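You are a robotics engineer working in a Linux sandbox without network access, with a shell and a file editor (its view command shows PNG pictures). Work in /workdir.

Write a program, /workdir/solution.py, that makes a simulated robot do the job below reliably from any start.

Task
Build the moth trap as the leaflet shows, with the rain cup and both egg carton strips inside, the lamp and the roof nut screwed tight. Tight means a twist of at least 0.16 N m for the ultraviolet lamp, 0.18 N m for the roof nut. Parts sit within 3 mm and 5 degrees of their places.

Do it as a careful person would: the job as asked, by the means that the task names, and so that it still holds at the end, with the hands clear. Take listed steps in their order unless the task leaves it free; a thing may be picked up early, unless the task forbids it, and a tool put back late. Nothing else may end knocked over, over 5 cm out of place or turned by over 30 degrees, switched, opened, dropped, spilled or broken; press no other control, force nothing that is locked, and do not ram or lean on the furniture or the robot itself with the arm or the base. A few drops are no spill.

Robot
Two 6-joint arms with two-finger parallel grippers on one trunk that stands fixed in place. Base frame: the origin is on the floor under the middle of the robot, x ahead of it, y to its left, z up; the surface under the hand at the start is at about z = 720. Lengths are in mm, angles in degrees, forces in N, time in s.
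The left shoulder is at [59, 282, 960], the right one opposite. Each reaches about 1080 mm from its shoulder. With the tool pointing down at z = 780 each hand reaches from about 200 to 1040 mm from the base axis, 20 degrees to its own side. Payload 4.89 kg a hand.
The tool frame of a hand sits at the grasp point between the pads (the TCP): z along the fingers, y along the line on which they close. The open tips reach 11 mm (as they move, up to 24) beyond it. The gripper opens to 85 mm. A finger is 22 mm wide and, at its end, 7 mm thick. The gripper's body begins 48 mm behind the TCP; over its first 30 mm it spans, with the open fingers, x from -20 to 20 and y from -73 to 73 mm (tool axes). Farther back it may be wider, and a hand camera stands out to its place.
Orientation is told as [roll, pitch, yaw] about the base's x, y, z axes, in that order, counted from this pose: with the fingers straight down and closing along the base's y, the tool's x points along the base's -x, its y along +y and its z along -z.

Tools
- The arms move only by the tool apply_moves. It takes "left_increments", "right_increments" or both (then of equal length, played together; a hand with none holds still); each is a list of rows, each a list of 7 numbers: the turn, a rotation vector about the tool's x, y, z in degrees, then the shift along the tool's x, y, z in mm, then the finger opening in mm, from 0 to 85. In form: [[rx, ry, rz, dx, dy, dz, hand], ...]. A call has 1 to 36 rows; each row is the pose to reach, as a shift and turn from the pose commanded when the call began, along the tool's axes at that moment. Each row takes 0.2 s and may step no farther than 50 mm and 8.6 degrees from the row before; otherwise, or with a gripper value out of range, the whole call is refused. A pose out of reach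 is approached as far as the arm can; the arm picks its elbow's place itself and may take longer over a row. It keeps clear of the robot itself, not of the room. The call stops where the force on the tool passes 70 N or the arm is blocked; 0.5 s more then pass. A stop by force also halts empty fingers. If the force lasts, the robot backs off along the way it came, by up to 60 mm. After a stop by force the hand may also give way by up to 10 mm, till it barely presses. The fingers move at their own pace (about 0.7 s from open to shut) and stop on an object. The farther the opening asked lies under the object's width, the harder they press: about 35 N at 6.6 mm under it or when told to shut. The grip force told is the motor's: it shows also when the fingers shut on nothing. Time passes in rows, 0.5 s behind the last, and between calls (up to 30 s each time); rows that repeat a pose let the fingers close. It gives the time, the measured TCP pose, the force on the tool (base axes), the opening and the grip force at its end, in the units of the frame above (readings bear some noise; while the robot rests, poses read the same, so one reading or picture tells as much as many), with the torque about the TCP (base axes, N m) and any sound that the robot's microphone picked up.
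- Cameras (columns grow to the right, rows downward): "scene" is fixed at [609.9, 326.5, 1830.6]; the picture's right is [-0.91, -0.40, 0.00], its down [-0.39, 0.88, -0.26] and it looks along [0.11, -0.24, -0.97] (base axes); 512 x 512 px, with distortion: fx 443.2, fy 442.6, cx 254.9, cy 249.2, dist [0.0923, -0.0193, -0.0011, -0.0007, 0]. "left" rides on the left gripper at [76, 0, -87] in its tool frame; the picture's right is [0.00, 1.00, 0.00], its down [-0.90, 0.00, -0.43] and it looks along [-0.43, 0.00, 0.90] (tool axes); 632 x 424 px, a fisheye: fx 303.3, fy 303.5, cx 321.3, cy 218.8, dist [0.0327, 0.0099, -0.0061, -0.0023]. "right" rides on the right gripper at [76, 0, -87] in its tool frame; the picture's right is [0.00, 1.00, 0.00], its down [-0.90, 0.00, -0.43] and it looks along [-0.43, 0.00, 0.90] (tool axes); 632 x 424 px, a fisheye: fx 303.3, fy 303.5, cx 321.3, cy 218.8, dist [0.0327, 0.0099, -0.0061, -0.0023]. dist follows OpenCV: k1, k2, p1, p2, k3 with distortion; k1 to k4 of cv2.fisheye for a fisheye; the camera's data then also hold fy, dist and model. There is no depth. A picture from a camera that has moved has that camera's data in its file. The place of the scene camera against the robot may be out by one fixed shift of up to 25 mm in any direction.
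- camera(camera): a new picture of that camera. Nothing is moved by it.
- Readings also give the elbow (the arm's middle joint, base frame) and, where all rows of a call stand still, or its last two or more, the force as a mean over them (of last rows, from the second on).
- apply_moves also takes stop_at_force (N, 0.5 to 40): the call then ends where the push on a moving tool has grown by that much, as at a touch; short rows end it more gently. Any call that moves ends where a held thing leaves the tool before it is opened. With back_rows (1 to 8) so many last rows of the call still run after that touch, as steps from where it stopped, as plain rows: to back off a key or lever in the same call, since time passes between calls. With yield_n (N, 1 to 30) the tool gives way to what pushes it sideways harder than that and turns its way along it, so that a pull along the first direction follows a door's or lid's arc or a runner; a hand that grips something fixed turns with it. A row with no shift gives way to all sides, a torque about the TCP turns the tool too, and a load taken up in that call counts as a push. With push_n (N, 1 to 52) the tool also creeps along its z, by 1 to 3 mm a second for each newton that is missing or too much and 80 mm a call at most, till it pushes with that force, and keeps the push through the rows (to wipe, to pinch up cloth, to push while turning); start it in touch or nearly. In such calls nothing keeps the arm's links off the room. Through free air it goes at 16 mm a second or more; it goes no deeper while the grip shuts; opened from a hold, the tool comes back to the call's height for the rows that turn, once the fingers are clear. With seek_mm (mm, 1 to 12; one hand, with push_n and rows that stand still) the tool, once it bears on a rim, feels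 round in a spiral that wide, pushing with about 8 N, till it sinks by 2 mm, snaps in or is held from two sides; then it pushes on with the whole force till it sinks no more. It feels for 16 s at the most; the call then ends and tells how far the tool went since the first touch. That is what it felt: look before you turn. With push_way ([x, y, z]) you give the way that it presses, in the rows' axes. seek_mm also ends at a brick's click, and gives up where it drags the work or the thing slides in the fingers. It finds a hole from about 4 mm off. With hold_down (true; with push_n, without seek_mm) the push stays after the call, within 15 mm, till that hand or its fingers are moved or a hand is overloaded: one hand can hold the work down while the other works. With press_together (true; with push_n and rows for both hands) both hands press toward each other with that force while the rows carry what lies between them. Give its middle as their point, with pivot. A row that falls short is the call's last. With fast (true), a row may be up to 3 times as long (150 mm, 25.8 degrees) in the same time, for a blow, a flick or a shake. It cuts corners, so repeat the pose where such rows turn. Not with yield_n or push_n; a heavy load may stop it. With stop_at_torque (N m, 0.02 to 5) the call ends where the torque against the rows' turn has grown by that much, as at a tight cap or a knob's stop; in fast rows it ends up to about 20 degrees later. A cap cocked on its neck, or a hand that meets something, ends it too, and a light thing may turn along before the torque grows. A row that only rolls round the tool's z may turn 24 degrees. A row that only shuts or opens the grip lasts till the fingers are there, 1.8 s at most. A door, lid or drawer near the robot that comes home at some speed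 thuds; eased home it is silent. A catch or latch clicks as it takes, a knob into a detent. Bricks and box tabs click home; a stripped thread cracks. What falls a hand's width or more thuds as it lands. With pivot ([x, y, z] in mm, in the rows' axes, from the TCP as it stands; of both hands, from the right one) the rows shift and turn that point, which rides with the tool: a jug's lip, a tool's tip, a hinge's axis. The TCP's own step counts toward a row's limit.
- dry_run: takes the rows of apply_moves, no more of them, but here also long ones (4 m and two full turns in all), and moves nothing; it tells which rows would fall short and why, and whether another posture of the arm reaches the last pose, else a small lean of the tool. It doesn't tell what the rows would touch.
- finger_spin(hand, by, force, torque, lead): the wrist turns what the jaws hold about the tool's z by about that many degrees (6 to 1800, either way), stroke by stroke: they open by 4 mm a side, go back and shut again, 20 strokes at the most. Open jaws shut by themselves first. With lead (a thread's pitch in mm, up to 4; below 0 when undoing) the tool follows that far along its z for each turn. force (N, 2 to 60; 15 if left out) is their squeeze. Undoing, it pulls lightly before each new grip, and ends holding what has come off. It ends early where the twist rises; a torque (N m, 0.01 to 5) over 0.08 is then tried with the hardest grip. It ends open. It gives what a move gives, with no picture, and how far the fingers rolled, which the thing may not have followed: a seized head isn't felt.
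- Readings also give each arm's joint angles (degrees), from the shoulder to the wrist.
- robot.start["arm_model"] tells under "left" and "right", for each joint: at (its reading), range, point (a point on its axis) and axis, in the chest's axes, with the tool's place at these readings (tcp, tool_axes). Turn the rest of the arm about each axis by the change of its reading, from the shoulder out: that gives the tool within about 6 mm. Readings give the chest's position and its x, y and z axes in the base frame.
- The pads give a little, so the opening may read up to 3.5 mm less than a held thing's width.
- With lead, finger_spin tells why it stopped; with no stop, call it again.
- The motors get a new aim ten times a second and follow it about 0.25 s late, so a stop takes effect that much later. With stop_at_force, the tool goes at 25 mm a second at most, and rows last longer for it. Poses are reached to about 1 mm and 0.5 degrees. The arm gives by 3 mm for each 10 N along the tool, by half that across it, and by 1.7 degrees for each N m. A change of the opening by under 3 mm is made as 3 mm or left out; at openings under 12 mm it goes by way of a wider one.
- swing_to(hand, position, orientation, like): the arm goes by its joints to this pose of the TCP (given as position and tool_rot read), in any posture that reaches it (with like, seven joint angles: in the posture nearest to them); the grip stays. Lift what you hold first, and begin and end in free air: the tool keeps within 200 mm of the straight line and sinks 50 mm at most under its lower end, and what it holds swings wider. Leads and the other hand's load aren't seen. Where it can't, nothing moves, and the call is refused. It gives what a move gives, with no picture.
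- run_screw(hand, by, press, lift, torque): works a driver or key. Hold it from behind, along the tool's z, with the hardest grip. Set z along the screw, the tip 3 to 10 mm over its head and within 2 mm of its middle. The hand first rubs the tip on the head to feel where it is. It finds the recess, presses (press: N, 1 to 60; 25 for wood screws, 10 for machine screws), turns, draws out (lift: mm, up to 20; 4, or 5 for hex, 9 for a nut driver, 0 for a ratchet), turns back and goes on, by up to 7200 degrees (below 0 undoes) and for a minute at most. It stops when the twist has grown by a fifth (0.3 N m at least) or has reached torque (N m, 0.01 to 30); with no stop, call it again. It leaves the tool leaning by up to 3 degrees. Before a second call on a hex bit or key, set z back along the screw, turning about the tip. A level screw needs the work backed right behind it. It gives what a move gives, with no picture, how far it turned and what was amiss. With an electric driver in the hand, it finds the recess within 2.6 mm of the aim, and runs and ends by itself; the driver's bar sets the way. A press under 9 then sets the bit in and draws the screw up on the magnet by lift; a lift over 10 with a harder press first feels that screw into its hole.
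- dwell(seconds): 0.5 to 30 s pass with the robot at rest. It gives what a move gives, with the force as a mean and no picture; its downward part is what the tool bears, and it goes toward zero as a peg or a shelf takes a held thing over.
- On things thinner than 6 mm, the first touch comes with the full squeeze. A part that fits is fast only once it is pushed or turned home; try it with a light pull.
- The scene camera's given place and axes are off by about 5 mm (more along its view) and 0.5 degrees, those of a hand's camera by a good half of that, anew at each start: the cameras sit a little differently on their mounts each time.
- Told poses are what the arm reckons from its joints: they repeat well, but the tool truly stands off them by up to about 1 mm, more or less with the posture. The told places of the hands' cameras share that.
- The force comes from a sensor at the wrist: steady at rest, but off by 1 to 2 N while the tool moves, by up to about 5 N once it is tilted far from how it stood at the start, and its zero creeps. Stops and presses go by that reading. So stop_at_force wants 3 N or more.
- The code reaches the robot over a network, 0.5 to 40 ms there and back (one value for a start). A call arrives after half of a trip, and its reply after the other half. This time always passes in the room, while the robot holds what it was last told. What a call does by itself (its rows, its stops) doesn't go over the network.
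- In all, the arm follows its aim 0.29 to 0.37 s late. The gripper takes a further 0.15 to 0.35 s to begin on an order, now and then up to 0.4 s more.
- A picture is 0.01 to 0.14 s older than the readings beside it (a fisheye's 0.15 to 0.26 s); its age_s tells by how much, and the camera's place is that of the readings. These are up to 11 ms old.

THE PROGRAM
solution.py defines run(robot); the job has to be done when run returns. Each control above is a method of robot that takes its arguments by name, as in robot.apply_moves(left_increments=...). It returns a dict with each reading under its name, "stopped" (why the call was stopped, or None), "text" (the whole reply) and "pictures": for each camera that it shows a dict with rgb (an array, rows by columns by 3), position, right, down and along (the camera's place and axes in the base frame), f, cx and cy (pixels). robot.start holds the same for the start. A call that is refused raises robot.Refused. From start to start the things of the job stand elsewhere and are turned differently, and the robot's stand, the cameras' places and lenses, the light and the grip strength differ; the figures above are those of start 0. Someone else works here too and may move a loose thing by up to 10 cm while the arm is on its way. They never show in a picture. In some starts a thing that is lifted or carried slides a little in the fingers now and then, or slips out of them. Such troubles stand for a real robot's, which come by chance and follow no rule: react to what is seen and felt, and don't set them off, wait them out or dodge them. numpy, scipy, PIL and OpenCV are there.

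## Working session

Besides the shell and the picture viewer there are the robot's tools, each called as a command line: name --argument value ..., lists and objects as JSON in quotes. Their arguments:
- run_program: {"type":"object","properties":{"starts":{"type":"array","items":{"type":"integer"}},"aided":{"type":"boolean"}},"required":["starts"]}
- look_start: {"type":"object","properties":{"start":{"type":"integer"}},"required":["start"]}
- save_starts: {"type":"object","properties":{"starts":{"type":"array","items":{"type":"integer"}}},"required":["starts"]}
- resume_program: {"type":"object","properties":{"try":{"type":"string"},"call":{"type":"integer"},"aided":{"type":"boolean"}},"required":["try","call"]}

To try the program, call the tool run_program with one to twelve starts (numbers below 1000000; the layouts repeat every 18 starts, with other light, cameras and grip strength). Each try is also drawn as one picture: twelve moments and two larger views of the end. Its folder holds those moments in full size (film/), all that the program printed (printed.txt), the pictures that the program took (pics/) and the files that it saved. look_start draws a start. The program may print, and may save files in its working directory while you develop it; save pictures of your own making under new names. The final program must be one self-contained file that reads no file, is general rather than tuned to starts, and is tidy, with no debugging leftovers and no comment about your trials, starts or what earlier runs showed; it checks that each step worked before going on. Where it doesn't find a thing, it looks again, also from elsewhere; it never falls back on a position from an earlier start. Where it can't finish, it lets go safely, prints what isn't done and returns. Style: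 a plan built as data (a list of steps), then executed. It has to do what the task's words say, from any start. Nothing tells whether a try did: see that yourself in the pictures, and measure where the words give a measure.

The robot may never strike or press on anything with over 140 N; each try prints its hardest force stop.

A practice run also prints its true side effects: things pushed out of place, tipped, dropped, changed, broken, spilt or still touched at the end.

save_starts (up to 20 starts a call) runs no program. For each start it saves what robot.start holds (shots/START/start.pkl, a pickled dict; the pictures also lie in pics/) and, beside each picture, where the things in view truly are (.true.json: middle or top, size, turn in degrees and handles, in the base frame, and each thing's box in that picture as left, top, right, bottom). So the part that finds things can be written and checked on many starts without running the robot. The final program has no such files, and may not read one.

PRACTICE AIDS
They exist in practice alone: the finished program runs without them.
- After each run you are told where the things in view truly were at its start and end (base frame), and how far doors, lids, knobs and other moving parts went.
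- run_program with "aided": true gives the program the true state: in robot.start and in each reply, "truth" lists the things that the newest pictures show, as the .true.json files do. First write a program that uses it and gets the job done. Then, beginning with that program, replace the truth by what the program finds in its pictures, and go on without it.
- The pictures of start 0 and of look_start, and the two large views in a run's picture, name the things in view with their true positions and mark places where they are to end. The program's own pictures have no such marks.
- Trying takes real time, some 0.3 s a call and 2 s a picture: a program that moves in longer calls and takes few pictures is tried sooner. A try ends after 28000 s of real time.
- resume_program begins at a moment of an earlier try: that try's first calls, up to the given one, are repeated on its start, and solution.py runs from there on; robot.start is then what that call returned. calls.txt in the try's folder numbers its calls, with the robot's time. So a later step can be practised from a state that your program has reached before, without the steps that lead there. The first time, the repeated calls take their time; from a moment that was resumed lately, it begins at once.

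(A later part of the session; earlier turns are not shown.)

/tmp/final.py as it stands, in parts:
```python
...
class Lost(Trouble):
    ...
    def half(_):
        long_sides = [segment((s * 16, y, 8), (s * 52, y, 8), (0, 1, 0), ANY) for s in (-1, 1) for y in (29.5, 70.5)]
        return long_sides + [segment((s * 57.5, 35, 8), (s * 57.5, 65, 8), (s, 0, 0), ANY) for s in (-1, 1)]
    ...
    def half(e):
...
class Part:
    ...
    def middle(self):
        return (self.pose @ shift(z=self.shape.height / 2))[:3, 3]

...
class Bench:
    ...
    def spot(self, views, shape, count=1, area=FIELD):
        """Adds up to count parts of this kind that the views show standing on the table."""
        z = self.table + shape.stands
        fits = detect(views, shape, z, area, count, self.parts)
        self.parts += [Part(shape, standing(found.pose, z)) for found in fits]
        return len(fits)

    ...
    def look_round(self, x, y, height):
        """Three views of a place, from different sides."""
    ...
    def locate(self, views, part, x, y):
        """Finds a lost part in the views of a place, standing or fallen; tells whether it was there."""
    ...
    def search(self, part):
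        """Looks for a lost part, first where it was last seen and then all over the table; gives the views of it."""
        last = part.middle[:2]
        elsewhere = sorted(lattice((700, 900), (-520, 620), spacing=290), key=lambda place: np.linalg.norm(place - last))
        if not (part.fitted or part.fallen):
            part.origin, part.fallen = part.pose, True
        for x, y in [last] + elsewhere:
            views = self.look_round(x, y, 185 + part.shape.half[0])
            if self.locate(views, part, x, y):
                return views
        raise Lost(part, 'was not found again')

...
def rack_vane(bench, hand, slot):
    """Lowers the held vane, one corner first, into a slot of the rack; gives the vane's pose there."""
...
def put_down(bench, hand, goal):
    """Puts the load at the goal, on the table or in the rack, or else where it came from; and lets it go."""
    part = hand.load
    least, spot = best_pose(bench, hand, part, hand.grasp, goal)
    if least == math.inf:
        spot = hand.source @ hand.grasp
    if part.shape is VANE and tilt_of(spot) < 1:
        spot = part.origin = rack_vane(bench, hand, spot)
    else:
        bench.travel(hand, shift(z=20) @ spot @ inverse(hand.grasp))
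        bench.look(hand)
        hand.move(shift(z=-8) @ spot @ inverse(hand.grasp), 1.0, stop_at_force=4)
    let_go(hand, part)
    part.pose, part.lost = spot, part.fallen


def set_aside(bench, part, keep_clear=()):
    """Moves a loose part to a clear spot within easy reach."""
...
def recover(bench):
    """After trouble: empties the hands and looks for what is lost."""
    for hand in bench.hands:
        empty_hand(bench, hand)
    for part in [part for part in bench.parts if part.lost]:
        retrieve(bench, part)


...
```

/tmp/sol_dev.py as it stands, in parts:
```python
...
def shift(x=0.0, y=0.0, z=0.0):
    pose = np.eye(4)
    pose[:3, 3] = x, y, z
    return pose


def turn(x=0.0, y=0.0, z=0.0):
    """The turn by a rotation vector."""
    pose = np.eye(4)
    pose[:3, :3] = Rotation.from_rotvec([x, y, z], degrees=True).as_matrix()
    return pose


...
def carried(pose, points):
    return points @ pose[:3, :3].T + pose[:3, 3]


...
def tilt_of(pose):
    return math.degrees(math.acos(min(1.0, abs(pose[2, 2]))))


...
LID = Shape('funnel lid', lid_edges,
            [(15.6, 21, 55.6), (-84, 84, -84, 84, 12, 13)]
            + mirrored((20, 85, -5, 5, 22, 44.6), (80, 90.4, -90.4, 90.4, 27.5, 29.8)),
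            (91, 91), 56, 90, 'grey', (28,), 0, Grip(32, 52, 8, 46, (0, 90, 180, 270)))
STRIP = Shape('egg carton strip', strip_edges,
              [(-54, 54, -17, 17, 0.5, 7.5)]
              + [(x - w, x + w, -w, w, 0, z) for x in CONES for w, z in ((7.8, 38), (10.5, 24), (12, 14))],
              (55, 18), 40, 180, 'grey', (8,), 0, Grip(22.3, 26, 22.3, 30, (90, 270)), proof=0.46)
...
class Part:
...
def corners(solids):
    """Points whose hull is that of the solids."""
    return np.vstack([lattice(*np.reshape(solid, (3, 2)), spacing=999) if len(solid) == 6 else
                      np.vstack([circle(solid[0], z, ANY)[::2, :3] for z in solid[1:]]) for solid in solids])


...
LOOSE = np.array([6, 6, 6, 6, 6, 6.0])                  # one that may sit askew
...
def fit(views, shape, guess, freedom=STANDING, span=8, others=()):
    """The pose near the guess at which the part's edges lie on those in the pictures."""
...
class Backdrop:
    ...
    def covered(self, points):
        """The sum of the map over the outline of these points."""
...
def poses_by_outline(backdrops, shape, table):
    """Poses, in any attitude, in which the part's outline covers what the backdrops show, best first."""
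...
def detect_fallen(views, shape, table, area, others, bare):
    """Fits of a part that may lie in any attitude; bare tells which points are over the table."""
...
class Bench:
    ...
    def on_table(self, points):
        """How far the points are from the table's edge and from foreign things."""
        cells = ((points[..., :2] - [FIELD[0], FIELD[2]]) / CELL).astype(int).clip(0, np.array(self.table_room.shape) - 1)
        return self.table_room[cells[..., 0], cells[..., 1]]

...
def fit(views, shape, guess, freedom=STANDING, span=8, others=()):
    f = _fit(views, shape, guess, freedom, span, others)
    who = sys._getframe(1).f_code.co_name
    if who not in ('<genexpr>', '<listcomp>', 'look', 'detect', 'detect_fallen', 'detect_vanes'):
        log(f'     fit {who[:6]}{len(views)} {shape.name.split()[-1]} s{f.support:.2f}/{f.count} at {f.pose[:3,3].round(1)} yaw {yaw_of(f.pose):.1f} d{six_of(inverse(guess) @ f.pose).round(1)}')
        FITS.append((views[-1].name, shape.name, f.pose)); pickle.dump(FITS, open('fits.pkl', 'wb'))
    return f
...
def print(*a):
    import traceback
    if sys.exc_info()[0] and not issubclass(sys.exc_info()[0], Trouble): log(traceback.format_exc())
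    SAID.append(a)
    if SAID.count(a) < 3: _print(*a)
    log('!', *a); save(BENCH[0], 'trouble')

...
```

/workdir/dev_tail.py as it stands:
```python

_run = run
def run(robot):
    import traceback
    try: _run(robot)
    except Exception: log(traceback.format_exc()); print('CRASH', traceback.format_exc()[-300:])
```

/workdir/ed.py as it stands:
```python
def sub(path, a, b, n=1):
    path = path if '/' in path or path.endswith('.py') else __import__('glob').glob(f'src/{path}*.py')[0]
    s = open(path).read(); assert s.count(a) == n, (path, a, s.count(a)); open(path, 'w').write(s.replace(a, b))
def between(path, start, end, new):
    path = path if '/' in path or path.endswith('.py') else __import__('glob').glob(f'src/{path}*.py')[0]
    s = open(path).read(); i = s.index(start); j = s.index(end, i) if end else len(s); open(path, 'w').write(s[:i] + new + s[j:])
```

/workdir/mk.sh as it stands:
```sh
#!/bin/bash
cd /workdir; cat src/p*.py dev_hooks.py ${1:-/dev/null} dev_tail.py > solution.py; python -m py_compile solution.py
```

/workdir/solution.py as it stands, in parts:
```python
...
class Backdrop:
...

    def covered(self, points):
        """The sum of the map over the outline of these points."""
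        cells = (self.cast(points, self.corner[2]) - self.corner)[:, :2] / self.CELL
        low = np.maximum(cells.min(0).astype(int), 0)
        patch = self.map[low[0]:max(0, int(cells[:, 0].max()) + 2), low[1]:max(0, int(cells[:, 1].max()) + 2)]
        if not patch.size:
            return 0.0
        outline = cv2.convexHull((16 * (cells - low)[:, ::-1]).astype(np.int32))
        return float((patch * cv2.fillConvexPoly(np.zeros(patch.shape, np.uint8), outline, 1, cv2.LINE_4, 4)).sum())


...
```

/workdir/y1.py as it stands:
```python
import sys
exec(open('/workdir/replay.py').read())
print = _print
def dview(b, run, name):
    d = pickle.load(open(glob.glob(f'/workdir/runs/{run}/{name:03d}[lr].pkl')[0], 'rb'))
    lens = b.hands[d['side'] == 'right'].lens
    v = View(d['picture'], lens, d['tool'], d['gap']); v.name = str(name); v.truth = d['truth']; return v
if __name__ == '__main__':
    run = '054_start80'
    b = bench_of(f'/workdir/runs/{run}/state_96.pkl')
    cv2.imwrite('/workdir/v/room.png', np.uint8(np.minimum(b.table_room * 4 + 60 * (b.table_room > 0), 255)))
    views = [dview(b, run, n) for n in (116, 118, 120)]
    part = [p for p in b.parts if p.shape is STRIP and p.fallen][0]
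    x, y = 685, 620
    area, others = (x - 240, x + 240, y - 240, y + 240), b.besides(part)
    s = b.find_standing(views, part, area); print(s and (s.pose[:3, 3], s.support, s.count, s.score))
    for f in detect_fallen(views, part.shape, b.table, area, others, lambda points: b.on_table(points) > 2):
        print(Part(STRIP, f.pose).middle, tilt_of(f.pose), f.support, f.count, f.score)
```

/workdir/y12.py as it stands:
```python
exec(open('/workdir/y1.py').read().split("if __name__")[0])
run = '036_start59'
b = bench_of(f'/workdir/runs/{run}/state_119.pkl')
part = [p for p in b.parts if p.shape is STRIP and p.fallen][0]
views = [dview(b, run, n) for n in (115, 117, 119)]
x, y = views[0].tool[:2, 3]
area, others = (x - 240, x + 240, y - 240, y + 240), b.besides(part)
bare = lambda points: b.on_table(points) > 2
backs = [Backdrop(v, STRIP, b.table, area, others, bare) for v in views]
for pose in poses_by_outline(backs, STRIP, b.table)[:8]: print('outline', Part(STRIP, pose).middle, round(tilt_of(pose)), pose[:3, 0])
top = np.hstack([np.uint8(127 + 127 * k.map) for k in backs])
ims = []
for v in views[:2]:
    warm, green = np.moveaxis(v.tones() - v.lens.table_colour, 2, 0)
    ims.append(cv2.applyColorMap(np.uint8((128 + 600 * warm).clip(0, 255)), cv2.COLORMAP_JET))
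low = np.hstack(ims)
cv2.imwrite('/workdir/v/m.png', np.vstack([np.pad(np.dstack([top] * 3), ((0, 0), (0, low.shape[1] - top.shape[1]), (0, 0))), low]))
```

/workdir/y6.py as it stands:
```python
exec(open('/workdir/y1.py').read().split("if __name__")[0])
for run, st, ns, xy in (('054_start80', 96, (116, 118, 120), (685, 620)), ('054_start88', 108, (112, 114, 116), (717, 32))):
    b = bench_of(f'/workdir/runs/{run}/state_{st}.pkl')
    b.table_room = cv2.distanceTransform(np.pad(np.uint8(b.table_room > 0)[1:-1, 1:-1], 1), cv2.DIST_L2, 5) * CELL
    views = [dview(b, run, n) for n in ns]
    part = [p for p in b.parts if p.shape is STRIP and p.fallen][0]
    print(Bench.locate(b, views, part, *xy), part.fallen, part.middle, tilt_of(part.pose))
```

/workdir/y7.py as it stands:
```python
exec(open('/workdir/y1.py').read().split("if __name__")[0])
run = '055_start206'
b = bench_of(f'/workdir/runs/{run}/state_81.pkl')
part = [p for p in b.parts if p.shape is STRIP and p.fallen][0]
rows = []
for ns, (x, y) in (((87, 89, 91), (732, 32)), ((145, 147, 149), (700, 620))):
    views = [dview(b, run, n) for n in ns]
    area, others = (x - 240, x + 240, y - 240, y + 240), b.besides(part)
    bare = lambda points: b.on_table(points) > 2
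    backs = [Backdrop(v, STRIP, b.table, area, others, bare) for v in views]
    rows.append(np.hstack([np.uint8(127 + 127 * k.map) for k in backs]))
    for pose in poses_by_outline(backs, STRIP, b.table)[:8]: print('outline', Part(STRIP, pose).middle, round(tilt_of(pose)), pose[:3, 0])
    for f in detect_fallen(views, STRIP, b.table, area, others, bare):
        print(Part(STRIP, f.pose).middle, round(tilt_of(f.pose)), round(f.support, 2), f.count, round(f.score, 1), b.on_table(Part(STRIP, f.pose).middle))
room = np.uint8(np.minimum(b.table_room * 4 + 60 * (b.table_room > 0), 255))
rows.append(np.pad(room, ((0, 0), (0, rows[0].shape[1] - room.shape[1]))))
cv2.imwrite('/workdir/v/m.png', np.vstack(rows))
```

View /workdir/v/m.png

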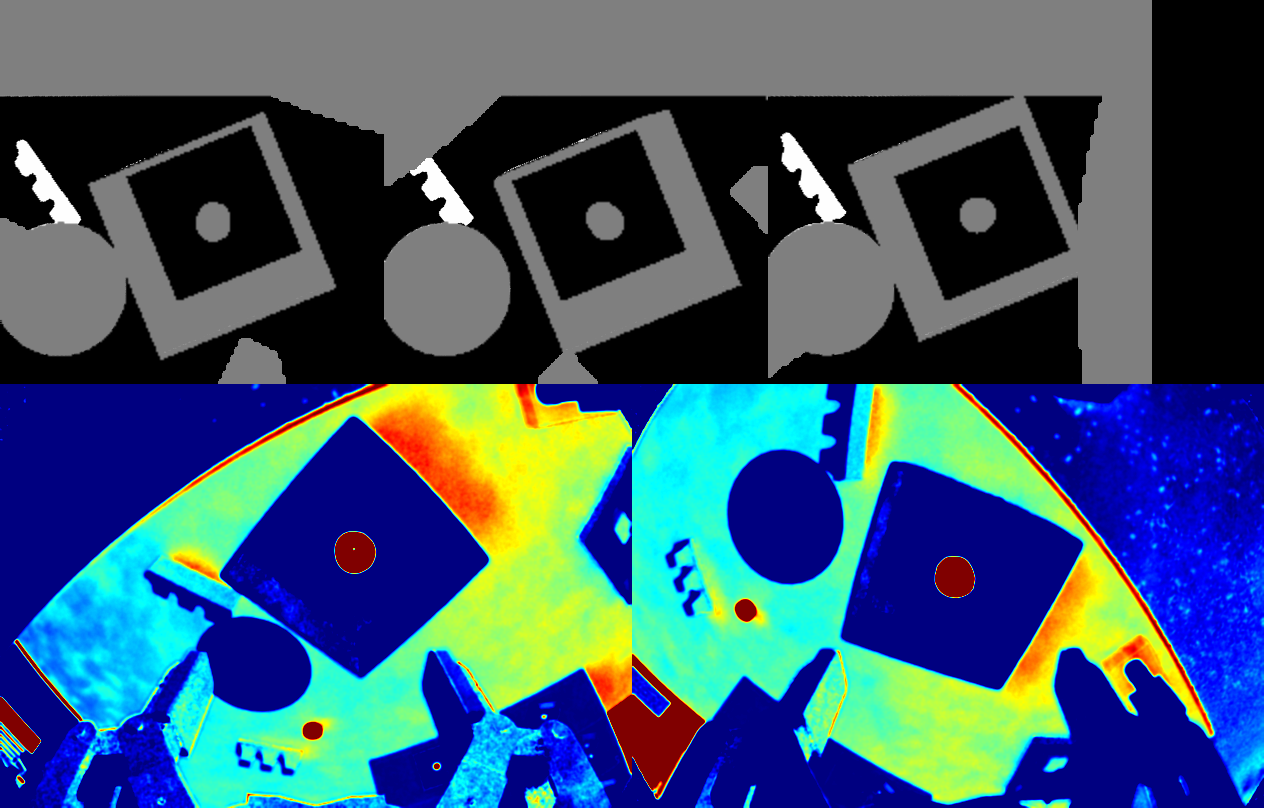

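```bash
cd /workdir && cat > y13.py <<'EOF'
from ed import *
between('p2', "    fits = []\n    for pose, other_way in product(poses_by_outline", "    return [found for found in fits if found.good and found.count > 60", """    guesses = [pose @ shift(*middle) @ way @ shift(*-middle)
               for pose, way in product(poses_by_outline(backdrops, shape, table)[:8], turns)]
    heights = [Part(shape, guess).bottom - table for guess in guesses]
    guesses += [shift(z=-height) @ guess for guess, height in zip(guesses, heights) if 3 < height < 25]
    fits = []
    for guess in [guess for guess in guesses if guess[2, 2] > 0 or shape is not LID]:
        rough = fit(views, shape, guess, 2 * LOOSE, 8, others)
        if rough.support > 0.3 and sum(b.covered(carried(rough.pose, hull)) for b in backdrops) > least * len(views):
            fits.append(fit(views, shape, rough.pose, LOOSE, 5, others))
""")
EOF
python y13.py && ./mk.sh && cat >> y12.py <<'EOF'
for f in detect_fallen(views, STRIP, b.table, area, others, bare):
    print(Part(STRIP, f.pose).middle, round(tilt_of(f.pose)), round(f.support, 2), f.count, round(f.score, 1), b.on_table(Part(STRIP, f.pose).middle))
print(views[-1].truth and [(t['centre'], t['yaw'], t['tilt']) for t in views[-1].truth if 'strip' in t['name']])
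hull = corners(STRIP.solids)
for yaw in (33, 213):
    for tilt in (107, -107):
        g = shift(680, -80, 734) @ turn(z=yaw) @ turn(x=tilt) @ shift(z=-20)
        f = fit(views, STRIP, g, LOOSE, 8, others); print(yaw, tilt, Part(STRIP, f.pose).middle, round(tilt_of(f.pose)), round(f.support, 2), f.count, sum(k.covered(carried(f.pose, hull)) for k in backs), 0.25 * 108 * 37.5 / 1.25 ** 2 * 3)
EOF
python y12.py
```

```text
outline [680.21 -83.05 747.41] 20 [-0.84 -0.54 -0.06]
outline [679.38 -79.27 746.79] 32 [0.85 0.53 0.02]
outline [678.41 -84.46 748.57] 20 [-0.81 -0.58 -0.08]
outline [684.73 -77.   747.29] 31 [0.85 0.52 0.  ]
outline [687.4  -75.25 755.3 ] 26 [0.82 0.54 0.2 ]
outline [679.9 -75.9 757.4] 33 [0.79 0.58 0.23]
outline [681.55 -76.43 758.54] 30 [0.76 0.59 0.26]
outline [699.53 -79.14 743.93] 43 [0.88 0.46 0.12]
[([972.0, -155.0, 740.0], 49.0, 0), ([678.0, -80.0, 734.0], -145.0, 107)]
33 107 [678.78 -81.   734.16] 76 0.65 318 -510.61370849609375 1944.0
33 -107 [672.52 -74.88 736.3 ] 73 0.41 167 -485.9952087402344 1944.0
213 107 [672.44 -74.9  736.38] 73 0.4 164 -502.5733337402344 1944.0
213 -107 [678.78 -80.97 734.2 ] 76 0.65 317 -513.6137084960938 1944.0
```

```bash
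cd /workdir && cat > y14.py <<'EOF'
from ed import *
sub('p2', '''    def covered(self, points):
        """The sum of the map over the outline of these points."""''', '''    def covered(self, points, floor=-1):
        """The sum of the map, which counts as no less than the floor, over the outline of these points."""''')
sub('p2', "return float((patch * cv2", "return float((np.maximum(patch, floor) * cv2")
sub('p2', "b.covered(carried(rough.pose, hull))", "b.covered(carried(rough.pose, hull), 0)")
EOF
python y14.py && ./mk.sh && python y12.py | grep -v outline; sed -i 's/if 3 < height < 25\]/if False]/' solution.py; echo without; python y12.py | grep -v outline; ./mk.sh
```

```text
[685.41 -88.31 748.22] 30 0.52 135 6.0 117.5
[678.78 -81.01 734.15] 76 0.65 318 11.5 110.0
[678.77 -80.94 734.24] 76 0.65 317 11.5 110.0
[685.41 -88.31 748.23] 30 0.52 135 6.0 117.5
[685.46 -88.76 748.94] 32 0.47 112 5.0 117.5
[685.48 -88.33 748.24] 30 0.51 134 5.9 117.5
[([972.0, -155.0, 740.0], 49.0, 0), ([678.0, -80.0, 734.0], -145.0, 107)]
33 107 [678.78 -81.   734.16] 76 0.65 318 -510.61370849609375 1944.0
33 -107 [672.52 -74.88 736.3 ] 73 0.41 167 -485.9952087402344 1944.0
213 107 [672.44 -74.9  736.38] 73 0.4 164 -502.5733337402344 1944.0
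213 -107 [678.78 -80.97 734.2 ] 76 0.65 317 -513.6137084960938 1944.0
without
[685.41 -88.31 748.22] 30 0.52 135 6.0 117.5
[678.78 -81.01 734.15] 76 0.65 318 11.5 110.0
[678.77 -80.94 734.24] 76 0.65 317 11.5 110.0
[685.41 -88.31 748.23] 30 0.52 135 6.0 117.5
[685.46 -88.76 748.94] 32 0.47 112 5.0 117.5
[685.48 -88.33 748.24] 30 0.51 134 5.9 117.5
[([972.0, -155.0, 740.0], 49.0, 0), ([678.0, -80.0, 734.0], -145.0, 107)]
33 107 [678.78 -81.   734.16] 76 0.65 318 -510.61370849609375 1944.0
33 -107 [672.52 -74.88 736.3 ] 73 0.41 167 -485.9952087402344 1944.0
213 107 [672.44 -74.9  736.38] 73 0.4 164 -502.5733337402344 1944.0
213 -107 [678.78 -80.97 734.2 ] 76 0.65 317 -513.6137084960938 1944.0
```

```bash
cd /workdir && cat > reg.sh <<'EOF'
#!/bin/bash
cd /workdir
OMP_NUM_THREADS=1 python y11.py 0 > /tmp/reg0.txt 2>&1 &
OMP_NUM_THREADS=1 python y11.py 1 > /tmp/reg1.txt 2>&1; wait
cat /tmp/reg[01].txt | sort > /tmp/reg_$1.txt
awk 'NF>4 {n=($7!="None" && $7<4); c[n]++; if (!n) print} END {for (k in c) print k, c[k]}' /tmp/reg_$1.txt
EOF
chmod +x reg.sh; ./reg.sh with; sed -i 's/if 3 < height < 25\]/if False]/' solution.py; ./reg.sh without; ./mk.sh
```

```text
Still running in the background as job /tmp/bash_jobs.1000/ab23fbb77180 (pid 19679).
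```

```bash
cd /workdir; J=/tmp/bash_jobs.1000/ab23fbb77180; ls $J; cat $J/rc 2>/dev/null; cat $J/stdout $J/stderr; pgrep -af y11.py
```

```text
pid
rc
stderr
stdout
waiter
0
030_start44 507 roof old 16.5 new 16.5 32 true [(80, 769.0, 31)]
032_start59 170 strip old None new None 64 true [(626, 985.0, 92)]
032_start59 176 strip old None new None 64 true [(597, 985.0, 92)]
032_start63 158 strip old 2.1 new 8.9 29 true [(4, 741.0, 121)]
036_start59 131 strip old None new 83.4 80 true [(235, 734.0, 107)]
043_start79 132 strip old 999 new 999 0 true []
054_start80 130 strip old None new 8.3 37 true [(254, 734.0, 107)]
054_start85 145 strip old 35.9 new 35.9 0 true [(0, 740.0, 0)]
055_start206 103 strip old None new 14.3 84 true [(199, 776.0, 100)]
055_start206 112 strip old None new None 0 true [(278, 776.0, 100)]
0 10
1 106
030_start44 507 roof old 16.5 new 16.5 32 true [(80, 769.0, 31)]
032_start59 170 strip old None new None 64 true [(626, 985.0, 92)]
032_start59 176 strip old None new None 64 true [(597, 985.0, 92)]
032_start63 158 strip old 2.1 new 6.8 51 true [(4, 741.0, 121)]
036_start59 131 strip old None new None 0 true [(235, 734.0, 107)]
043_start79 132 strip old 999 new 999 0 true []
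054_start80 130 strip old None new 8.3 37 true [(254, 734.0, 107)]
054_start85 145 strip old 35.9 new 35.9 0 true [(0, 740.0, 0)]
055_start206 103 strip old None new 14.3 84 true [(199, 776.0, 100)]
055_start206 112 strip old None new None 0 true [(278, 776.0, 100)]
0 10
1 106
```

```bash
cd /workdir && cat > y15.py <<'EOF'
from ed import *
between('p2', "    guesses = [pose @ shift(*middle) @ way @ shift(*-middle)", "    return [found for found in fits if found.good and found.count > 60", """    fits = []
    for pose, other_way in product(poses_by_outline(backdrops, shape, table)[:8], turns):
        guess = pose @ shift(*middle) @ other_way @ shift(*-middle)
        if guess[2, 2] > 0 or shape is not LID:
            rough = fit(views, shape, guess, 2 * LOOSE, 8, others)
            if rough.support > 0.3 and sum(b.covered(carried(rough.pose, hull), 0) for b in backdrops) > least * len(views):
                fits.append(fit(views, shape, rough.pose, LOOSE, 5, others))
""")
sub('p4', """            views = self.look_round(x, y, 185 + part.shape.half[0])
            if self.locate(views, part, x, y):
                return views
""", """            for _ in range(2):          # what is seen from afar is looked at again from over it
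                views = self.look_round(x, y, 185 + part.shape.half[0])
                if not self.locate(views, part, x, y):
                    break
                if not part.fallen or math.dist(part.middle[:2], (x, y)) < 120:
                    return views
                x, y = part.middle[:2]
""")
sub('p5', "        spot = part.origin = rack_vane(bench, hand, spot)", "        spot = rack_vane(bench, hand, spot)")
sub('p5', """    part.pose, part.lost = spot, part.fallen
""", """    part.pose, part.lost = spot, part.fallen
    if spot[2, 2] > 0.999:
        part.origin = spot
""")
sub('p7', "for part in bench.parts if part.lost]:", "for part in bench.parts if part.lost or part.fallen]:")
EOF
python y15.py && ./mk.sh && python y6.py && python y7.py | grep -v outline | head -3; cat src/p*.py > /tmp/final.py; cat lint.py | head -20; python lint.py; awk 'length>132 {print FILENAME": "FNR}' src/*.py; diff <(cat src_v9/p*.py) /tmp/final.py | grep -c '^[<>]'; sed -n 1,18p /tmp/final.py; grep -n "def tilt_of" -A4 src/p1*.py
```

```text
True True [687.6  618.56 733.36] 75.32238978174773
True True [704.8   25.01 753.38] 0.9715113848324184
[668.6   40.58 777.23] 79 0.7 356 13.2 100.0
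[673.89  40.9  781.8 ] 52 0.52 214 7.7 105.0
[668.6   40.58 777.23] 79 0.7 357 13.3 100.0
import ast,re,collections
s=open('/tmp/final.py').read(); t=ast.parse(s)
words=collections.Counter(re.findall(r'[A-Za-z_]\w*',s))
names=[]
for n in ast.walk(t):
    if isinstance(n,(ast.FunctionDef,ast.ClassDef)): names.append(n.name)
    if isinstance(n,(ast.Import,ast.ImportFrom)): names+=[a.asname or a.name for a in n.names]
for n in t.body:
    if isinstance(n,ast.Assign): names+=[x.id for tg in n.targets for x in ast.walk(tg) if isinstance(x,ast.Name)]
print('unused',[n for n in names if words[n]<2])
for f in ast.walk(t):
    if isinstance(f,ast.FunctionDef):
        st={x.id for x in ast.walk(f) if isinstance(x,ast.Name) and isinstance(x.ctx,ast.Store)}|{a.arg for a in f.args.args}
        ld={x.id for x in ast.walk(f) if isinstance(x,ast.Name) and isinstance(x.ctx,ast.Load)}
        if st-ld-{'_','self'}: print(f.name,st-ld-{'_','self'})
for i,l in enumerate(s.split('\n'),1):
    if len(l)>132: print(i,len(l),l.strip()[:150])
print(re.findall(r'(?i).{20}(?:truth|debug|start \d|trial|open\(|pickle|TODO).{20}',s))
unused []
811 135 return float((np.maximum(patch, floor) * cv2.fillConvexPoly(np.zeros(patch.shape, np.uint8), outline, 1, cv2.LINE_4, 4)).sum())
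[]
src/p2_vision.py: 338
102
"""Builds the moth trap of the leaflet with two arms and their hand cameras.

The parts are found by colour and measured by fitting their edges in the pictures.  The
job is a list of steps (see make_plan); each step is checked, and tried again if it failed.
Lengths are in mm, angles in degrees, forces in N; poses are 4 x 4 matrices in the base frame.
"""
import math
import re
from dataclasses import dataclass, field, replace
from functools import lru_cache
from itertools import product
from typing import Callable, Optional

import cv2
import numpy as np
from scipy.ndimage import binary_fill_holes, gaussian_filter1d
from scipy.spatial.transform import Rotation

83:def tilt_of(pose):
84-    return math.degrees(math.acos(min(1.0, abs(pose[2, 2]))))
85-
86-
87-def twist_and_tip(tool):
```

```bash
cd /workdir && python - <<'EOF'
from ed import *
sub('p2', """        return float((np.maximum(patch, floor) * cv2.fillConvexPoly(np.zeros(patch.shape, np.uint8), outline, 1, cv2.LINE_4, 4)).sum())""",
"""        inside = cv2.fillConvexPoly(np.zeros(patch.shape, np.uint8), outline, 1, cv2.LINE_4, 4)
        return float((np.maximum(patch, floor) * inside).sum())""")
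EOF
./mk.sh && python y6.py && cat src/p*.py > /tmp/final.py && python lint.py && cp /tmp/final.py solution.py && python -m py_compile solution.py && rm -rf src_v10 && cp -r src src_v10 && md5sum solution.py && wc -l solution.py
```

```text
True True [687.6  618.56 733.36] 75.32238978174773
True True [704.8   25.01 753.38] 0.9715113848324184
unused []
[]
e5f73469ea791fa14155a796f955316b  solution.py
2158 solution.py
```

run_program --starts '[92,93,94,95,96,97,98,99,100,101,102,103]'

```text
start 92: the program ran to its end; ended at 870 s after 366 calls; force stops 0; side effects: none; picture: runs/056_start92/film.png
truly, at the start (base frame, mm): moth trap tub middle [838.0, 19.0, 757.0], turned 126.0 degrees; egg carton strip middle [639.0, -27.0, 740.0], turned 11.0 degrees; egg carton strip middle [643.0, -173.0, 740.0], turned 168.0 degrees; rain cup middle [631.0, -355.0, 737.0], turned -146.0 degrees; funnel lid middle [864.0, 323.0, 748.0], turned 31.0 degrees; vane middle [654.0, 368.0, 774.0], turned -80.0 degrees; vane middle [661.0, 327.0, 774.0], turned -80.0 degrees; vane middle [668.0, 285.0, 774.0], turned -80.0 degrees; vane middle [676.0, 244.0, 774.0], turned -80.0 degrees; rain roof middle [816.0, -221.0, 730.0], turned 179.0 degrees; ultraviolet lamp middle [684.0, 193.0, 793.0], turned -80.0 degrees; roof nut middle [929.0, -291.0, 728.0], turned 171.0 degrees; vane rack middle [669.0, 279.0, 732.0], turned -80.0 degrees
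truly, at the end (base frame, mm): moth trap tub middle [733.0, 20.0, 757.0], turned 95.0 degrees; egg carton strip middle [783.0, 24.0, 744.0], turned -86.0 degrees; rain cup middle [733.0, 21.0, 741.0], turned -112.0 degrees; funnel lid middle [733.0, 20.0, 796.0], turned 5.0 degrees; vane middle [738.0, -32.0, 846.0], turned -175.0 degrees; vane middle [682.0, 17.0, 846.0], turned -85.0 degrees; vane middle [731.0, 72.0, 846.0], turned -175.0 degrees; vane middle [785.0, 22.0, 846.0], turned -85.0 degrees; rain roof middle [733.0, 20.0, 914.0], turned -174.0 degrees; ultraviolet lamp middle [733.0, 20.0, 873.0], turned -100.0 degrees; roof nut middle [733.0, 20.0, 932.0], turned 168.0 degrees; vane rack middle [670.0, 278.0, 732.0], turned -80.0 degrees
The moth trap is built.

start 93: the program ran to its end; ended at 950 s after 388 calls; force stops 0; side effects: none; picture: runs/056_start93/film.png
truly, at the start (base frame, mm): moth trap tub middle [893.0, -28.0, 757.0], turned 21.0 degrees; egg carton strip middle [738.0, -120.0, 740.0], turned -85.0 degrees; egg carton strip middle [745.0, -420.0, 740.0], turned 132.0 degrees; rain cup middle [880.0, -448.0, 737.0], turned 152.0 degrees; funnel lid middle [896.0, 374.0, 748.0], turned -67.0 degrees; vane middle [693.0, 369.0, 774.0], turned -87.0 degrees; vane middle [696.0, 327.0, 774.0], turned -87.0 degrees; vane middle [698.0, 285.0, 774.0], turned -87.0 degrees; vane middle [701.0, 243.0, 774.0], turned -87.0 degrees; rain roof middle [925.0, -283.0, 730.0], turned -179.0 degrees; ultraviolet lamp middle [704.0, 191.0, 793.0], turned -87.0 degrees; roof nut middle [804.0, -219.0, 728.0], turned -125.0 degrees; vane rack middle [699.0, 279.0, 732.0], turned -87.0 degrees
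truly, at the end (base frame, mm): moth trap tub middle [748.0, 50.0, 757.0], turned 3.0 degrees; egg carton strip middle [744.0, 101.0, 744.0], turned -177.0 degrees; rain cup middle [748.0, 50.0, 741.0], turned 154.0 degrees; funnel lid middle [749.0, 50.0, 796.0], turned -87.0 degrees; vane middle [752.0, -1.0, 846.0], turned -177.0 degrees; vane middle [697.0, 48.0, 846.0], turned -87.0 degrees; vane middle [747.0, 102.0, 846.0], turned -177.0 degrees; vane middle [800.0, 52.0, 846.0], turned -87.0 degrees; rain roof middle [749.0, 50.0, 914.0], turned -147.0 degrees; ultraviolet lamp middle [749.0, 50.0, 873.0], turned -107.0 degrees; roof nut middle [749.0, 50.0, 932.0], turned -143.0 degrees; vane rack middle [699.0, 279.0, 732.0], turned -87.0 degrees
The moth trap is built.

start 94: the program ran to its end; ended at 909 s after 369 calls; force stops 0; side effects: none; picture: runs/056_start94/film.png
truly, at the start (base frame, mm): moth trap tub middle [858.0, 44.0, 757.0], turned -76.0 degrees; egg carton strip middle [638.0, 21.0, 740.0], turned 120.0 degrees; egg carton strip middle [655.0, -315.0, 740.0], turned -177.0 degrees; rain cup middle [571.0, -429.0, 737.0], turned 153.0 degrees; funnel lid middle [888.0, 371.0, 748.0], turned 85.0 degrees; vane middle [669.0, 321.0, 774.0], turned -111.0 degrees; vane middle [654.0, 281.0, 774.0], turned -111.0 degrees; vane middle [639.0, 242.0, 774.0], turned -111.0 degrees; vane middle [624.0, 203.0, 774.0], turned -111.0 degrees; rain roof middle [832.0, -194.0, 730.0], turned 160.0 degrees; ultraviolet lamp middle [606.0, 154.0, 793.0], turned -111.0 degrees; roof nut middle [651.0, -250.0, 728.0], turned 139.0 degrees; vane rack middle [637.0, 236.0, 732.0], turned -111.0 degrees
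truly, at the end (base frame, mm): moth trap tub middle [717.0, 5.0, 757.0], turned -97.0 degrees; rain cup middle [718.0, 5.0, 741.0], turned 174.0 degrees; funnel lid middle [718.0, 5.0, 796.0], turned 83.0 degrees; vane middle [769.0, -3.0, 846.0], turned -97.0 degrees; vane middle [710.0, -46.0, 846.0], turned 173.0 degrees; vane middle [667.0, 13.0, 846.0], turned -97.0 degrees; vane middle [726.0, 56.0, 846.0], turned 173.0 degrees; rain roof middle [718.0, 5.0, 914.0], turned -176.0 degrees; ultraviolet lamp middle [718.0, 5.0, 873.0], turned -141.0 degrees; roof nut middle [718.0, 5.0, 932.0], turned 141.0 degrees; vane rack middle [637.0, 236.0, 732.0], turned -111.0 degrees
The moth trap is built.

start 95: the program ran to its end; ended at 1113 s after 480 calls; force stops 0; side effects: none; picture: runs/056_start95/film.png
truly, at the start (base frame, mm): moth trap tub middle [876.0, 148.0, 757.0], turned -127.0 degrees; egg carton strip middle [972.0, -155.0, 740.0], turned 49.0 degrees; egg carton strip middle [711.0, -335.0, 740.0], turned 51.0 degrees; rain cup middle [614.0, -25.0, 737.0], turned 68.0 degrees; funnel lid middle [851.0, 514.0, 748.0], turned -56.0 degrees; vane middle [650.0, 558.0, 774.0], turned -94.0 degrees; vane middle [647.0, 516.0, 774.0], turned -94.0 degrees; vane middle [643.0, 475.0, 774.0], turned -94.0 degrees; vane middle [640.0, 433.0, 774.0], turned -94.0 degrees; rain roof middle [810.0, -80.0, 730.0], turned -90.0 degrees; ultraviolet lamp middle [636.0, 381.0, 793.0], turned -94.0 degrees; roof nut middle [946.0, -58.0, 728.0], turned 112.0 degrees; vane rack middle [643.0, 469.0, 732.0], turned -94.0 degrees
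truly, at the end (base frame, mm): moth trap tub middle [715.0, 109.0, 757.0], turned -162.0 degrees; egg carton strip middle [699.0, 156.0, 744.0], turned -162.0 degrees; rain cup middle [715.0, 108.0, 741.0], turned 55.0 degrees; funnel lid middle [716.0, 108.0, 796.0], turned -72.0 degrees; vane middle [729.0, 59.0, 846.0], turned -162.0 degrees; vane middle [666.0, 94.0, 846.0], turned -72.0 degrees; vane middle [698.0, 157.0, 846.0], turned 18.0 degrees; vane middle [766.0, 122.0, 846.0], turned -72.0 degrees; rain roof middle [715.0, 109.0, 914.0], turned -80.0 degrees; ultraviolet lamp middle [716.0, 108.0, 873.0], turned -137.0 degrees; roof nut middle [716.0, 108.0, 932.0], turned 119.0 degrees; vane rack middle [645.0, 468.0, 732.0], turned -94.0 degrees
stand vane 2 in its slot: the vane slipped out of the fingers
The moth trap is built.

start 96: the program ran to its end; ended at 936 s after 393 calls; force stops 0; side effects: none; picture: runs/056_start96/film.png
truly, at the start (base frame, mm): moth trap tub middle [941.0, 82.0, 757.0], turned 169.0 degrees; egg carton strip middle [659.0, 3.0, 740.0], turned 142.0 degrees; egg carton strip middle [838.0, -313.0, 740.0], turned -154.0 degrees; rain cup middle [632.0, -314.0, 737.0], turned -72.0 degrees; funnel lid middle [904.0, 361.0, 748.0], turned -76.0 degrees; vane middle [681.0, 355.0, 774.0], turned -104.0 degrees; vane middle [671.0, 314.0, 774.0], turned -104.0 degrees; vane middle [660.0, 273.0, 774.0], turned -104.0 degrees; vane middle [650.0, 233.0, 774.0], turned -104.0 degrees; rain roof middle [916.0, -163.0, 730.0], turned -11.0 degrees; ultraviolet lamp middle [637.0, 182.0, 793.0], turned -104.0 degrees; roof nut middle [697.0, -433.0, 728.0], turned 18.0 degrees; vane rack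 middle [659.0, 268.0, 732.0], turned -104.0 degrees
truly, at the end (base frame, mm): moth trap tub middle [732.0, 20.0, 757.0], turned 137.0 degrees; egg carton strip middle [767.0, 57.0, 744.0], turned -43.0 degrees; rain cup middle [732.0, 21.0, 741.0], turned -55.0 degrees; funnel lid middle [733.0, 20.0, 796.0], turned -133.0 degrees; vane middle [697.0, -17.0, 846.0], turned -43.0 degrees; vane middle [696.0, 56.0, 846.0], turned -133.0 degrees; vane middle [769.0, 58.0, 846.0], turned -43.0 degrees; vane middle [772.0, -14.0, 846.0], turned -133.0 degrees; rain roof middle [732.0, 20.0, 914.0], turned 5.0 degrees; ultraviolet lamp middle [733.0, 20.0, 873.0], turned -110.0 degrees; roof nut middle [733.0, 20.0, 932.0], turned 47.0 degrees; vane rack middle [659.0, 267.0, 732.0], turned -104.0 degrees
The moth trap is built.

start 97: the program ran to its end; ended at 891 s after 364 calls; force stops 0; side effects: none; picture: runs/056_start97/film.png
truly, at the start (base frame, mm): moth trap tub middle [901.0, 98.0, 757.0], turned -151.0 degrees; egg carton strip middle [935.0, -345.0, 740.0], turned -88.0 degrees; egg carton strip middle [696.0, -82.0, 740.0], turned 109.0 degrees; rain cup middle [732.0, -357.0, 737.0], turned 0.0 degrees; funnel lid middle [944.0, 412.0, 748.0], turned 73.0 degrees; vane middle [726.0, 455.0, 774.0], turned -84.0 degrees; vane middle [730.0, 413.0, 774.0], turned -84.0 degrees; vane middle [735.0, 371.0, 774.0], turned -84.0 degrees; vane middle [740.0, 330.0, 774.0], turned -84.0 degrees; rain roof middle [845.0, -129.0, 730.0], turned -89.0 degrees; ultraviolet lamp middle [746.0, 278.0, 793.0], turned -84.0 degrees; roof nut middle [837.0, -263.0, 728.0], turned 13.0 degrees; vane rack middle [736.0, 365.0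, 732.0], turned -84.0 degrees
truly, at the end (base frame, mm): moth trap tub middle [731.0, 79.0, 757.0], turned 172.0 degrees; egg carton strip middle [725.0, 30.0, 744.0], turned -8.0 degrees; egg carton strip middle [738.0, 129.0, 744.0], turned 171.0 degrees; rain cup middle [731.0, 80.0, 741.0], turned 22.0 degrees; funnel lid middle [732.0, 79.0, 796.0], turned 82.0 degrees; vane middle [783.0, 70.0, 846.0], turned -98.0 degrees; vane middle [724.0, 28.0, 846.0], turned 172.0 degrees; vane middle [681.0, 88.0, 846.0], turned -98.0 degrees; vane middle [741.0, 130.0, 846.0], turned 172.0 degrees; rain roof middle [731.0, 78.0, 914.0], turned -77.0 degrees; ultraviolet lamp middle [732.0, 79.0, 873.0], turned -120.0 degrees; roof nut middle [732.0, 79.0, 932.0], turned 16.0 degrees; vane rack middle [736.0, 366.0, 732.0], turned -84.0 degrees
The moth trap is built.

start 98: the program ran to its end; ended at 881 s after 362 calls; force stops 0; side effects: none; picture: runs/056_start98/film.png
truly, at the start (base frame, mm): moth trap tub middle [759.0, 114.0, 757.0], turned -11.0 degrees; egg carton strip middle [661.0, -71.0, 740.0], turned -2.0 degrees; egg carton strip middle [706.0, -293.0, 740.0], turned 104.0 degrees; rain cup middle [680.0, -133.0, 737.0], turned 72.0 degrees; funnel lid middle [859.0, 449.0, 748.0], turned 179.0 degrees; vane middle [658.0, 446.0, 774.0], turned -99.0 degrees; vane middle [651.0, 405.0, 774.0], turned -99.0 degrees; vane middle [644.0, 363.0, 774.0], turned -99.0 degrees; vane middle [637.0, 322.0, 774.0], turned -99.0 degrees; rain roof middle [960.0, -156.0, 730.0], turned -3.0 degrees; ultraviolet lamp middle [629.0, 271.0, 793.0], turned -99.0 degrees; roof nut middle [892.0, -301.0, 728.0], turned -93.0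 degrees; vane rack middle [643.0, 357.0, 732.0], turned -99.0 degrees
truly, at the end (base frame, mm): moth trap tub middle [729.0, 79.0, 757.0], turned -19.0 degrees; egg carton strip middle [746.0, 127.0, 744.0], turned 162.0 degrees; rain cup middle [730.0, 79.0, 741.0], turned 82.0 degrees; funnel lid middle [730.0, 80.0, 796.0], turned 162.0 degrees; vane middle [712.0, 31.0, 846.0], turned 162.0 degrees; vane middle [682.0, 97.0, 846.0], turned -108.0 degrees; vane middle [748.0, 128.0, 846.0], turned -18.0 degrees; vane middle [779.0, 63.0, 846.0], turned -108.0 degrees; rain roof middle [730.0, 79.0, 914.0], turned 3.0 degrees; ultraviolet lamp middle [730.0, 80.0, 873.0], turned -116.0 degrees; roof nut middle [730.0, 80.0, 932.0], turned -107.0 degrees; vane rack middle [643.0, 357.0, 732.0], turned -99.0 degrees
The moth trap is built.

start 99: the program ran to its end; ended at 934 s after 374 calls; force stops 0; side effects: none; picture: runs/056_start99/film.png
truly, at the start (base frame, mm): moth trap tub middle [831.0, 65.0, 757.0], turned 136.0 degrees; egg carton strip middle [639.0, -136.0, 740.0], turned -153.0 degrees; egg carton strip middle [656.0, -331.0, 740.0], turned 99.0 degrees; rain cup middle [803.0, -356.0, 737.0], turned 40.0 degrees; funnel lid middle [887.0, 375.0, 748.0], turned 158.0 degrees; vane middle [675.0, 467.0, 774.0], turned -82.0 degrees; vane middle [681.0, 426.0, 774.0], turned -82.0 degrees; vane middle [686.0, 384.0, 774.0], turned -82.0 degrees; vane middle [692.0, 343.0, 774.0], turned -82.0 degrees; rain roof middle [851.0, -210.0, 730.0], turned -158.0 degrees; ultraviolet lamp middle [699.0, 291.0, 793.0], turned -82.0 degrees; roof nut middle [613.0, 40.0, 728.0], turned -71.0 degrees; vane rack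 middle [687.0, 378.0, 732.0], turned -82.0 degrees
truly, at the end (base frame, mm): moth trap tub middle [760.0, 79.0, 757.0], turned 111.0 degrees; egg carton strip middle [806.0, 96.0, 744.0], turned -69.0 degrees; rain cup middle [760.0, 79.0, 741.0], turned 60.0 degrees; funnel lid middle [761.0, 79.0, 796.0], turned 111.0 degrees; vane middle [779.0, 31.0, 846.0], turned -159.0 degrees; vane middle [712.0, 60.0, 846.0], turned -69.0 degrees; vane middle [742.0, 127.0, 846.0], turned -159.0 degrees; vane middle [809.0, 98.0, 846.0], turned -69.0 degrees; rain roof middle [761.0, 79.0, 914.0], turned -135.0 degrees; ultraviolet lamp middle [761.0, 79.0, 873.0], turned -115.0 degrees; roof nut middle [761.0, 79.0, 932.0], turned -72.0 degrees; vane rack middle [687.0, 378.0, 732.0], turned -82.0 degrees
The moth trap is built.

start 100: the program ran to its end; ended at 924 s after 384 calls; force stops 0; side effects: none; picture: runs/056_start100/film.png
truly, at the start (base frame, mm): moth trap tub middle [817.0, 62.0, 757.0], turned -157.0 degrees; egg carton strip middle [635.0, 35.0, 740.0], turned -72.0 degrees; egg carton strip middle [775.0, -390.0, 740.0], turned -2.0 degrees; rain cup middle [642.0, -282.0, 737.0], turned 83.0 degrees; funnel lid middle [969.0, 347.0, 748.0], turned 131.0 degrees; vane middle [700.0, 420.0, 774.0], turned -108.0 degrees; vane middle [687.0, 380.0, 774.0], turned -108.0 degrees; vane middle [674.0, 340.0, 774.0], turned -108.0 degrees; vane middle [661.0, 300.0, 774.0], turned -108.0 degrees; rain roof middle [810.0, -180.0, 730.0], turned -90.0 degrees; ultraviolet lamp middle [645.0, 250.0, 793.0], turned -108.0 degrees; roof nut middle [663.0, -175.0, 728.0], turned -57.0 degrees; vane rack middle [672.0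, 334.0, 732.0], turned -108.0 degrees
truly, at the end (base frame, mm): moth trap tub middle [747.0, 42.0, 757.0], turned -172.0 degrees; egg carton strip middle [755.0, -8.0, 744.0], turned 8.0 degrees; egg carton strip middle [740.0, 91.0, 744.0], turned -171.0 degrees; rain cup middle [748.0, 42.0, 741.0], turned 90.0 degrees; funnel lid middle [747.0, 42.0, 796.0], turned 98.0 degrees; vane middle [700.0, 420.0, 774.0], turned -108.0 degrees; vane middle [687.0, 380.0, 774.0], turned -108.0 degrees; vane middle [674.0, 340.0, 774.0], turned -108.0 degrees; vane middle [661.0, 300.0, 774.0], turned -108.0 degrees; rain roof middle [810.0, -180.0, 730.0], turned -90.0 degrees; ultraviolet lamp middle [645.0, 250.0, 793.0], turned -108.0 degrees; roof nut middle [663.0, -175.0, 728.0], turned -57.0 degrees; vane rack middle [672.0, 334.0, 732.0], turned -108.0 degrees
lay egg carton strip 2 in its fence: the egg carton strip slipped out of the fingers
press the funnel lid on: the funnel lid does not sit in its place
press the funnel lid on: the funnel lid is caught on something
press the funnel lid on: the funnel lid is caught on something
press the funnel lid on: the funnel lid is caught on something
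press the funnel lid on: the funnel lid is caught on something
press the funnel lid on: the funnel lid is caught on something
press the funnel lid on: the funnel lid is caught on something
press the funnel lid on: the funnel lid is caught on something
press the funnel lid on: the funnel lid is caught on something
Not done: press the funnel lid on; screw the lamp in tight; stand vane 1 in its slot; stand vane 2 in its slot; stand vane 3 in its slot; stand vane 4 in its slot; put the roof on; screw the roof nut on tight

start 101: the program ran to its end; ended at 912 s after 367 calls; force stops 0; side effects: none; picture: runs/056_start101/film.png
truly, at the start (base frame, mm): moth trap tub middle [858.0, 113.0, 757.0], turned 46.0 degrees; egg carton strip middle [655.0, -15.0, 740.0], turned -41.0 degrees; egg carton strip middle [674.0, -210.0, 740.0], turned 160.0 degrees; rain cup middle [777.0, -247.0, 737.0], turned 28.0 degrees; funnel lid middle [868.0, 450.0, 748.0], turned 108.0 degrees; vane middle [673.0, 473.0, 774.0], turned -90.0 degrees; vane middle [673.0, 431.0, 774.0], turned -90.0 degrees; vane middle [674.0, 389.0, 774.0], turned -90.0 degrees; vane middle [674.0, 347.0, 774.0], turned -90.0 degrees; rain roof middle [943.0, -141.0, 730.0], turned 14.0 degrees; ultraviolet lamp middle [674.0, 295.0, 793.0], turned -90.0 degrees; roof nut middle [763.0, -101.0, 728.0], turned -40.0 degrees; vane rack middle [674.0, 383.0, 732.0], turned -90.0 degrees
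truly, at the end (base frame, mm): moth trap tub middle [715.0, 110.0, 757.0], turned 19.0 degrees; egg carton strip middle [699.0, 157.0, 744.0], turned -160.0 degrees; rain cup middle [714.0, 110.0, 741.0], turned 18.0 degrees; funnel lid middle [715.0, 110.0, 796.0], turned 19.0 degrees; vane middle [666.0, 94.0, 846.0], turned -71.0 degrees; vane middle [700.0, 159.0, 846.0], turned -161.0 degrees; vane middle [731.0, 60.0, 846.0], turned -161.0 degrees; rain roof middle [715.0, 109.0, 914.0], turned 34.0 degrees; ultraviolet lamp middle [715.0, 110.0, 873.0], turned -125.0 degrees; roof nut middle [715.0, 110.0, 932.0], turned -72.0 degrees; vane rack middle [674.0, 383.0, 732.0], turned -90.0 degrees
The moth trap is built.

start 102: the program ran to its end; ended at 1067 s after 445 calls; force stops 0; side effects: none; picture: runs/056_start102/film.png
truly, at the start (base frame, mm): moth trap tub middle [694.0, 74.0, 757.0], turned -174.0 degrees; egg carton strip middle [902.0, 78.0, 740.0], turned -57.0 degrees; egg carton strip middle [646.0, -230.0, 740.0], turned 77.0 degrees; rain cup middle [884.0, -358.0, 737.0], turned -94.0 degrees; funnel lid middle [910.0, 316.0, 748.0], turned 69.0 degrees; vane middle [719.0, 447.0, 774.0], turned -106.0 degrees; vane middle [708.0, 407.0, 774.0], turned -106.0 degrees; vane middle [696.0, 367.0, 774.0], turned -106.0 degrees; vane middle [684.0, 326.0, 774.0], turned -106.0 degrees; rain roof middle [842.0, -211.0, 730.0], turned -140.0 degrees; ultraviolet lamp middle [670.0, 276.0, 793.0], turned -106.0 degrees; roof nut middle [847.0, -60.0, 728.0], turned -29.0 degrees; vane rack middle [694.0, 361.0, 732.0], turned -106.0 degrees
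truly, at the end (base frame, mm): moth trap tub middle [693.0, 74.0, 757.0], turned 178.0 degrees; egg carton strip middle [695.0, 124.0, 744.0], turned 178.0 degrees; egg carton strip middle [691.0, 24.0, 744.0], turned 178.0 degrees; rain cup middle [693.0, 74.0, 741.0], turned -98.0 degrees; funnel lid middle [694.0, 74.0, 796.0], turned 88.0 degrees; vane middle [746.0, 70.0, 846.0], turned -92.0 degrees; vane middle [692.0, 22.0, 846.0], turned 178.0 degrees; vane middle [642.0, 77.0, 846.0], turned -92.0 degrees; vane middle [696.0, 126.0, 846.0], turned 178.0 degrees; rain roof middle [694.0, 74.0, 914.0], turned -107.0 degrees; ultraviolet lamp middle [694.0, 74.0, 873.0], turned -130.0 degrees; roof nut middle [694.0, 74.0, 932.0], turned -29.0 degrees; vane rack middle [694.0, 361.0, 732.0], turned -106.0 degrees
set the rain cup on its peg: the rain cup slipped out of the fingers
The moth trap is built.

start 103: the program ran to its end; ended at 1021 s after 423 calls; force stops 0; side effects: none; picture: runs/056_start103/film.png
truly, at the start (base frame, mm): moth trap tub middle [836.0, 14.0, 757.0], turned -162.0 degrees; egg carton strip middle [624.0, -13.0, 740.0], turned 158.0 degrees; egg carton strip middle [660.0, -411.0, 740.0], turned 65.0 degrees; rain cup middle [864.0, -368.0, 737.0], turned -89.0 degrees; funnel lid middle [836.0, 360.0, 748.0], turned 86.0 degrees; vane middle [585.0, 342.0, 774.0], turned -72.0 degrees; vane middle [598.0, 302.0, 774.0], turned -72.0 degrees; vane middle [611.0, 262.0, 774.0], turned -72.0 degrees; vane middle [624.0, 222.0, 774.0], turned -72.0 degrees; rain roof middle [804.0, -200.0, 730.0], turned -90.0 degrees; ultraviolet lamp middle [640.0, 173.0, 793.0], turned -72.0 degrees; roof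 nut middle [817.0, -425.0, 728.0], turned 42.0 degrees; vane rack middle [613.0, 256.0, 732.0], turned -72.0 degrees
truly, at the end (base frame, mm): moth trap tub middle [733.0, 20.0, 757.0], turned -164.0 degrees; egg carton strip middle [719.0, 69.0, 744.0], turned -164.0 degrees; rain cup middle [733.0, 21.0, 741.0], turned -67.0 degrees; funnel lid middle [733.0, 20.0, 796.0], turned 106.0 degrees; vane middle [748.0, -29.0, 846.0], turned -164.0 degrees; vane middle [684.0, 6.0, 846.0], turned -74.0 degrees; vane middle [719.0, 70.0, 846.0], turned -164.0 degrees; vane middle [783.0, 35.0, 846.0], turned -74.0 degrees; rain roof middle [733.0, 21.0, 914.0], turned -81.0 degrees; ultraviolet lamp middle [733.0, 20.0, 873.0], turned -80.0 degrees; roof nut middle [733.0, 20.0, 932.0], turned 81.0 degrees; vane rack middle [613.0, 256.0, 732.0], turned -72.0 degrees
lay egg carton strip 2 in its fence: the egg carton strip slipped out of the fingers
The moth trap is built.
```

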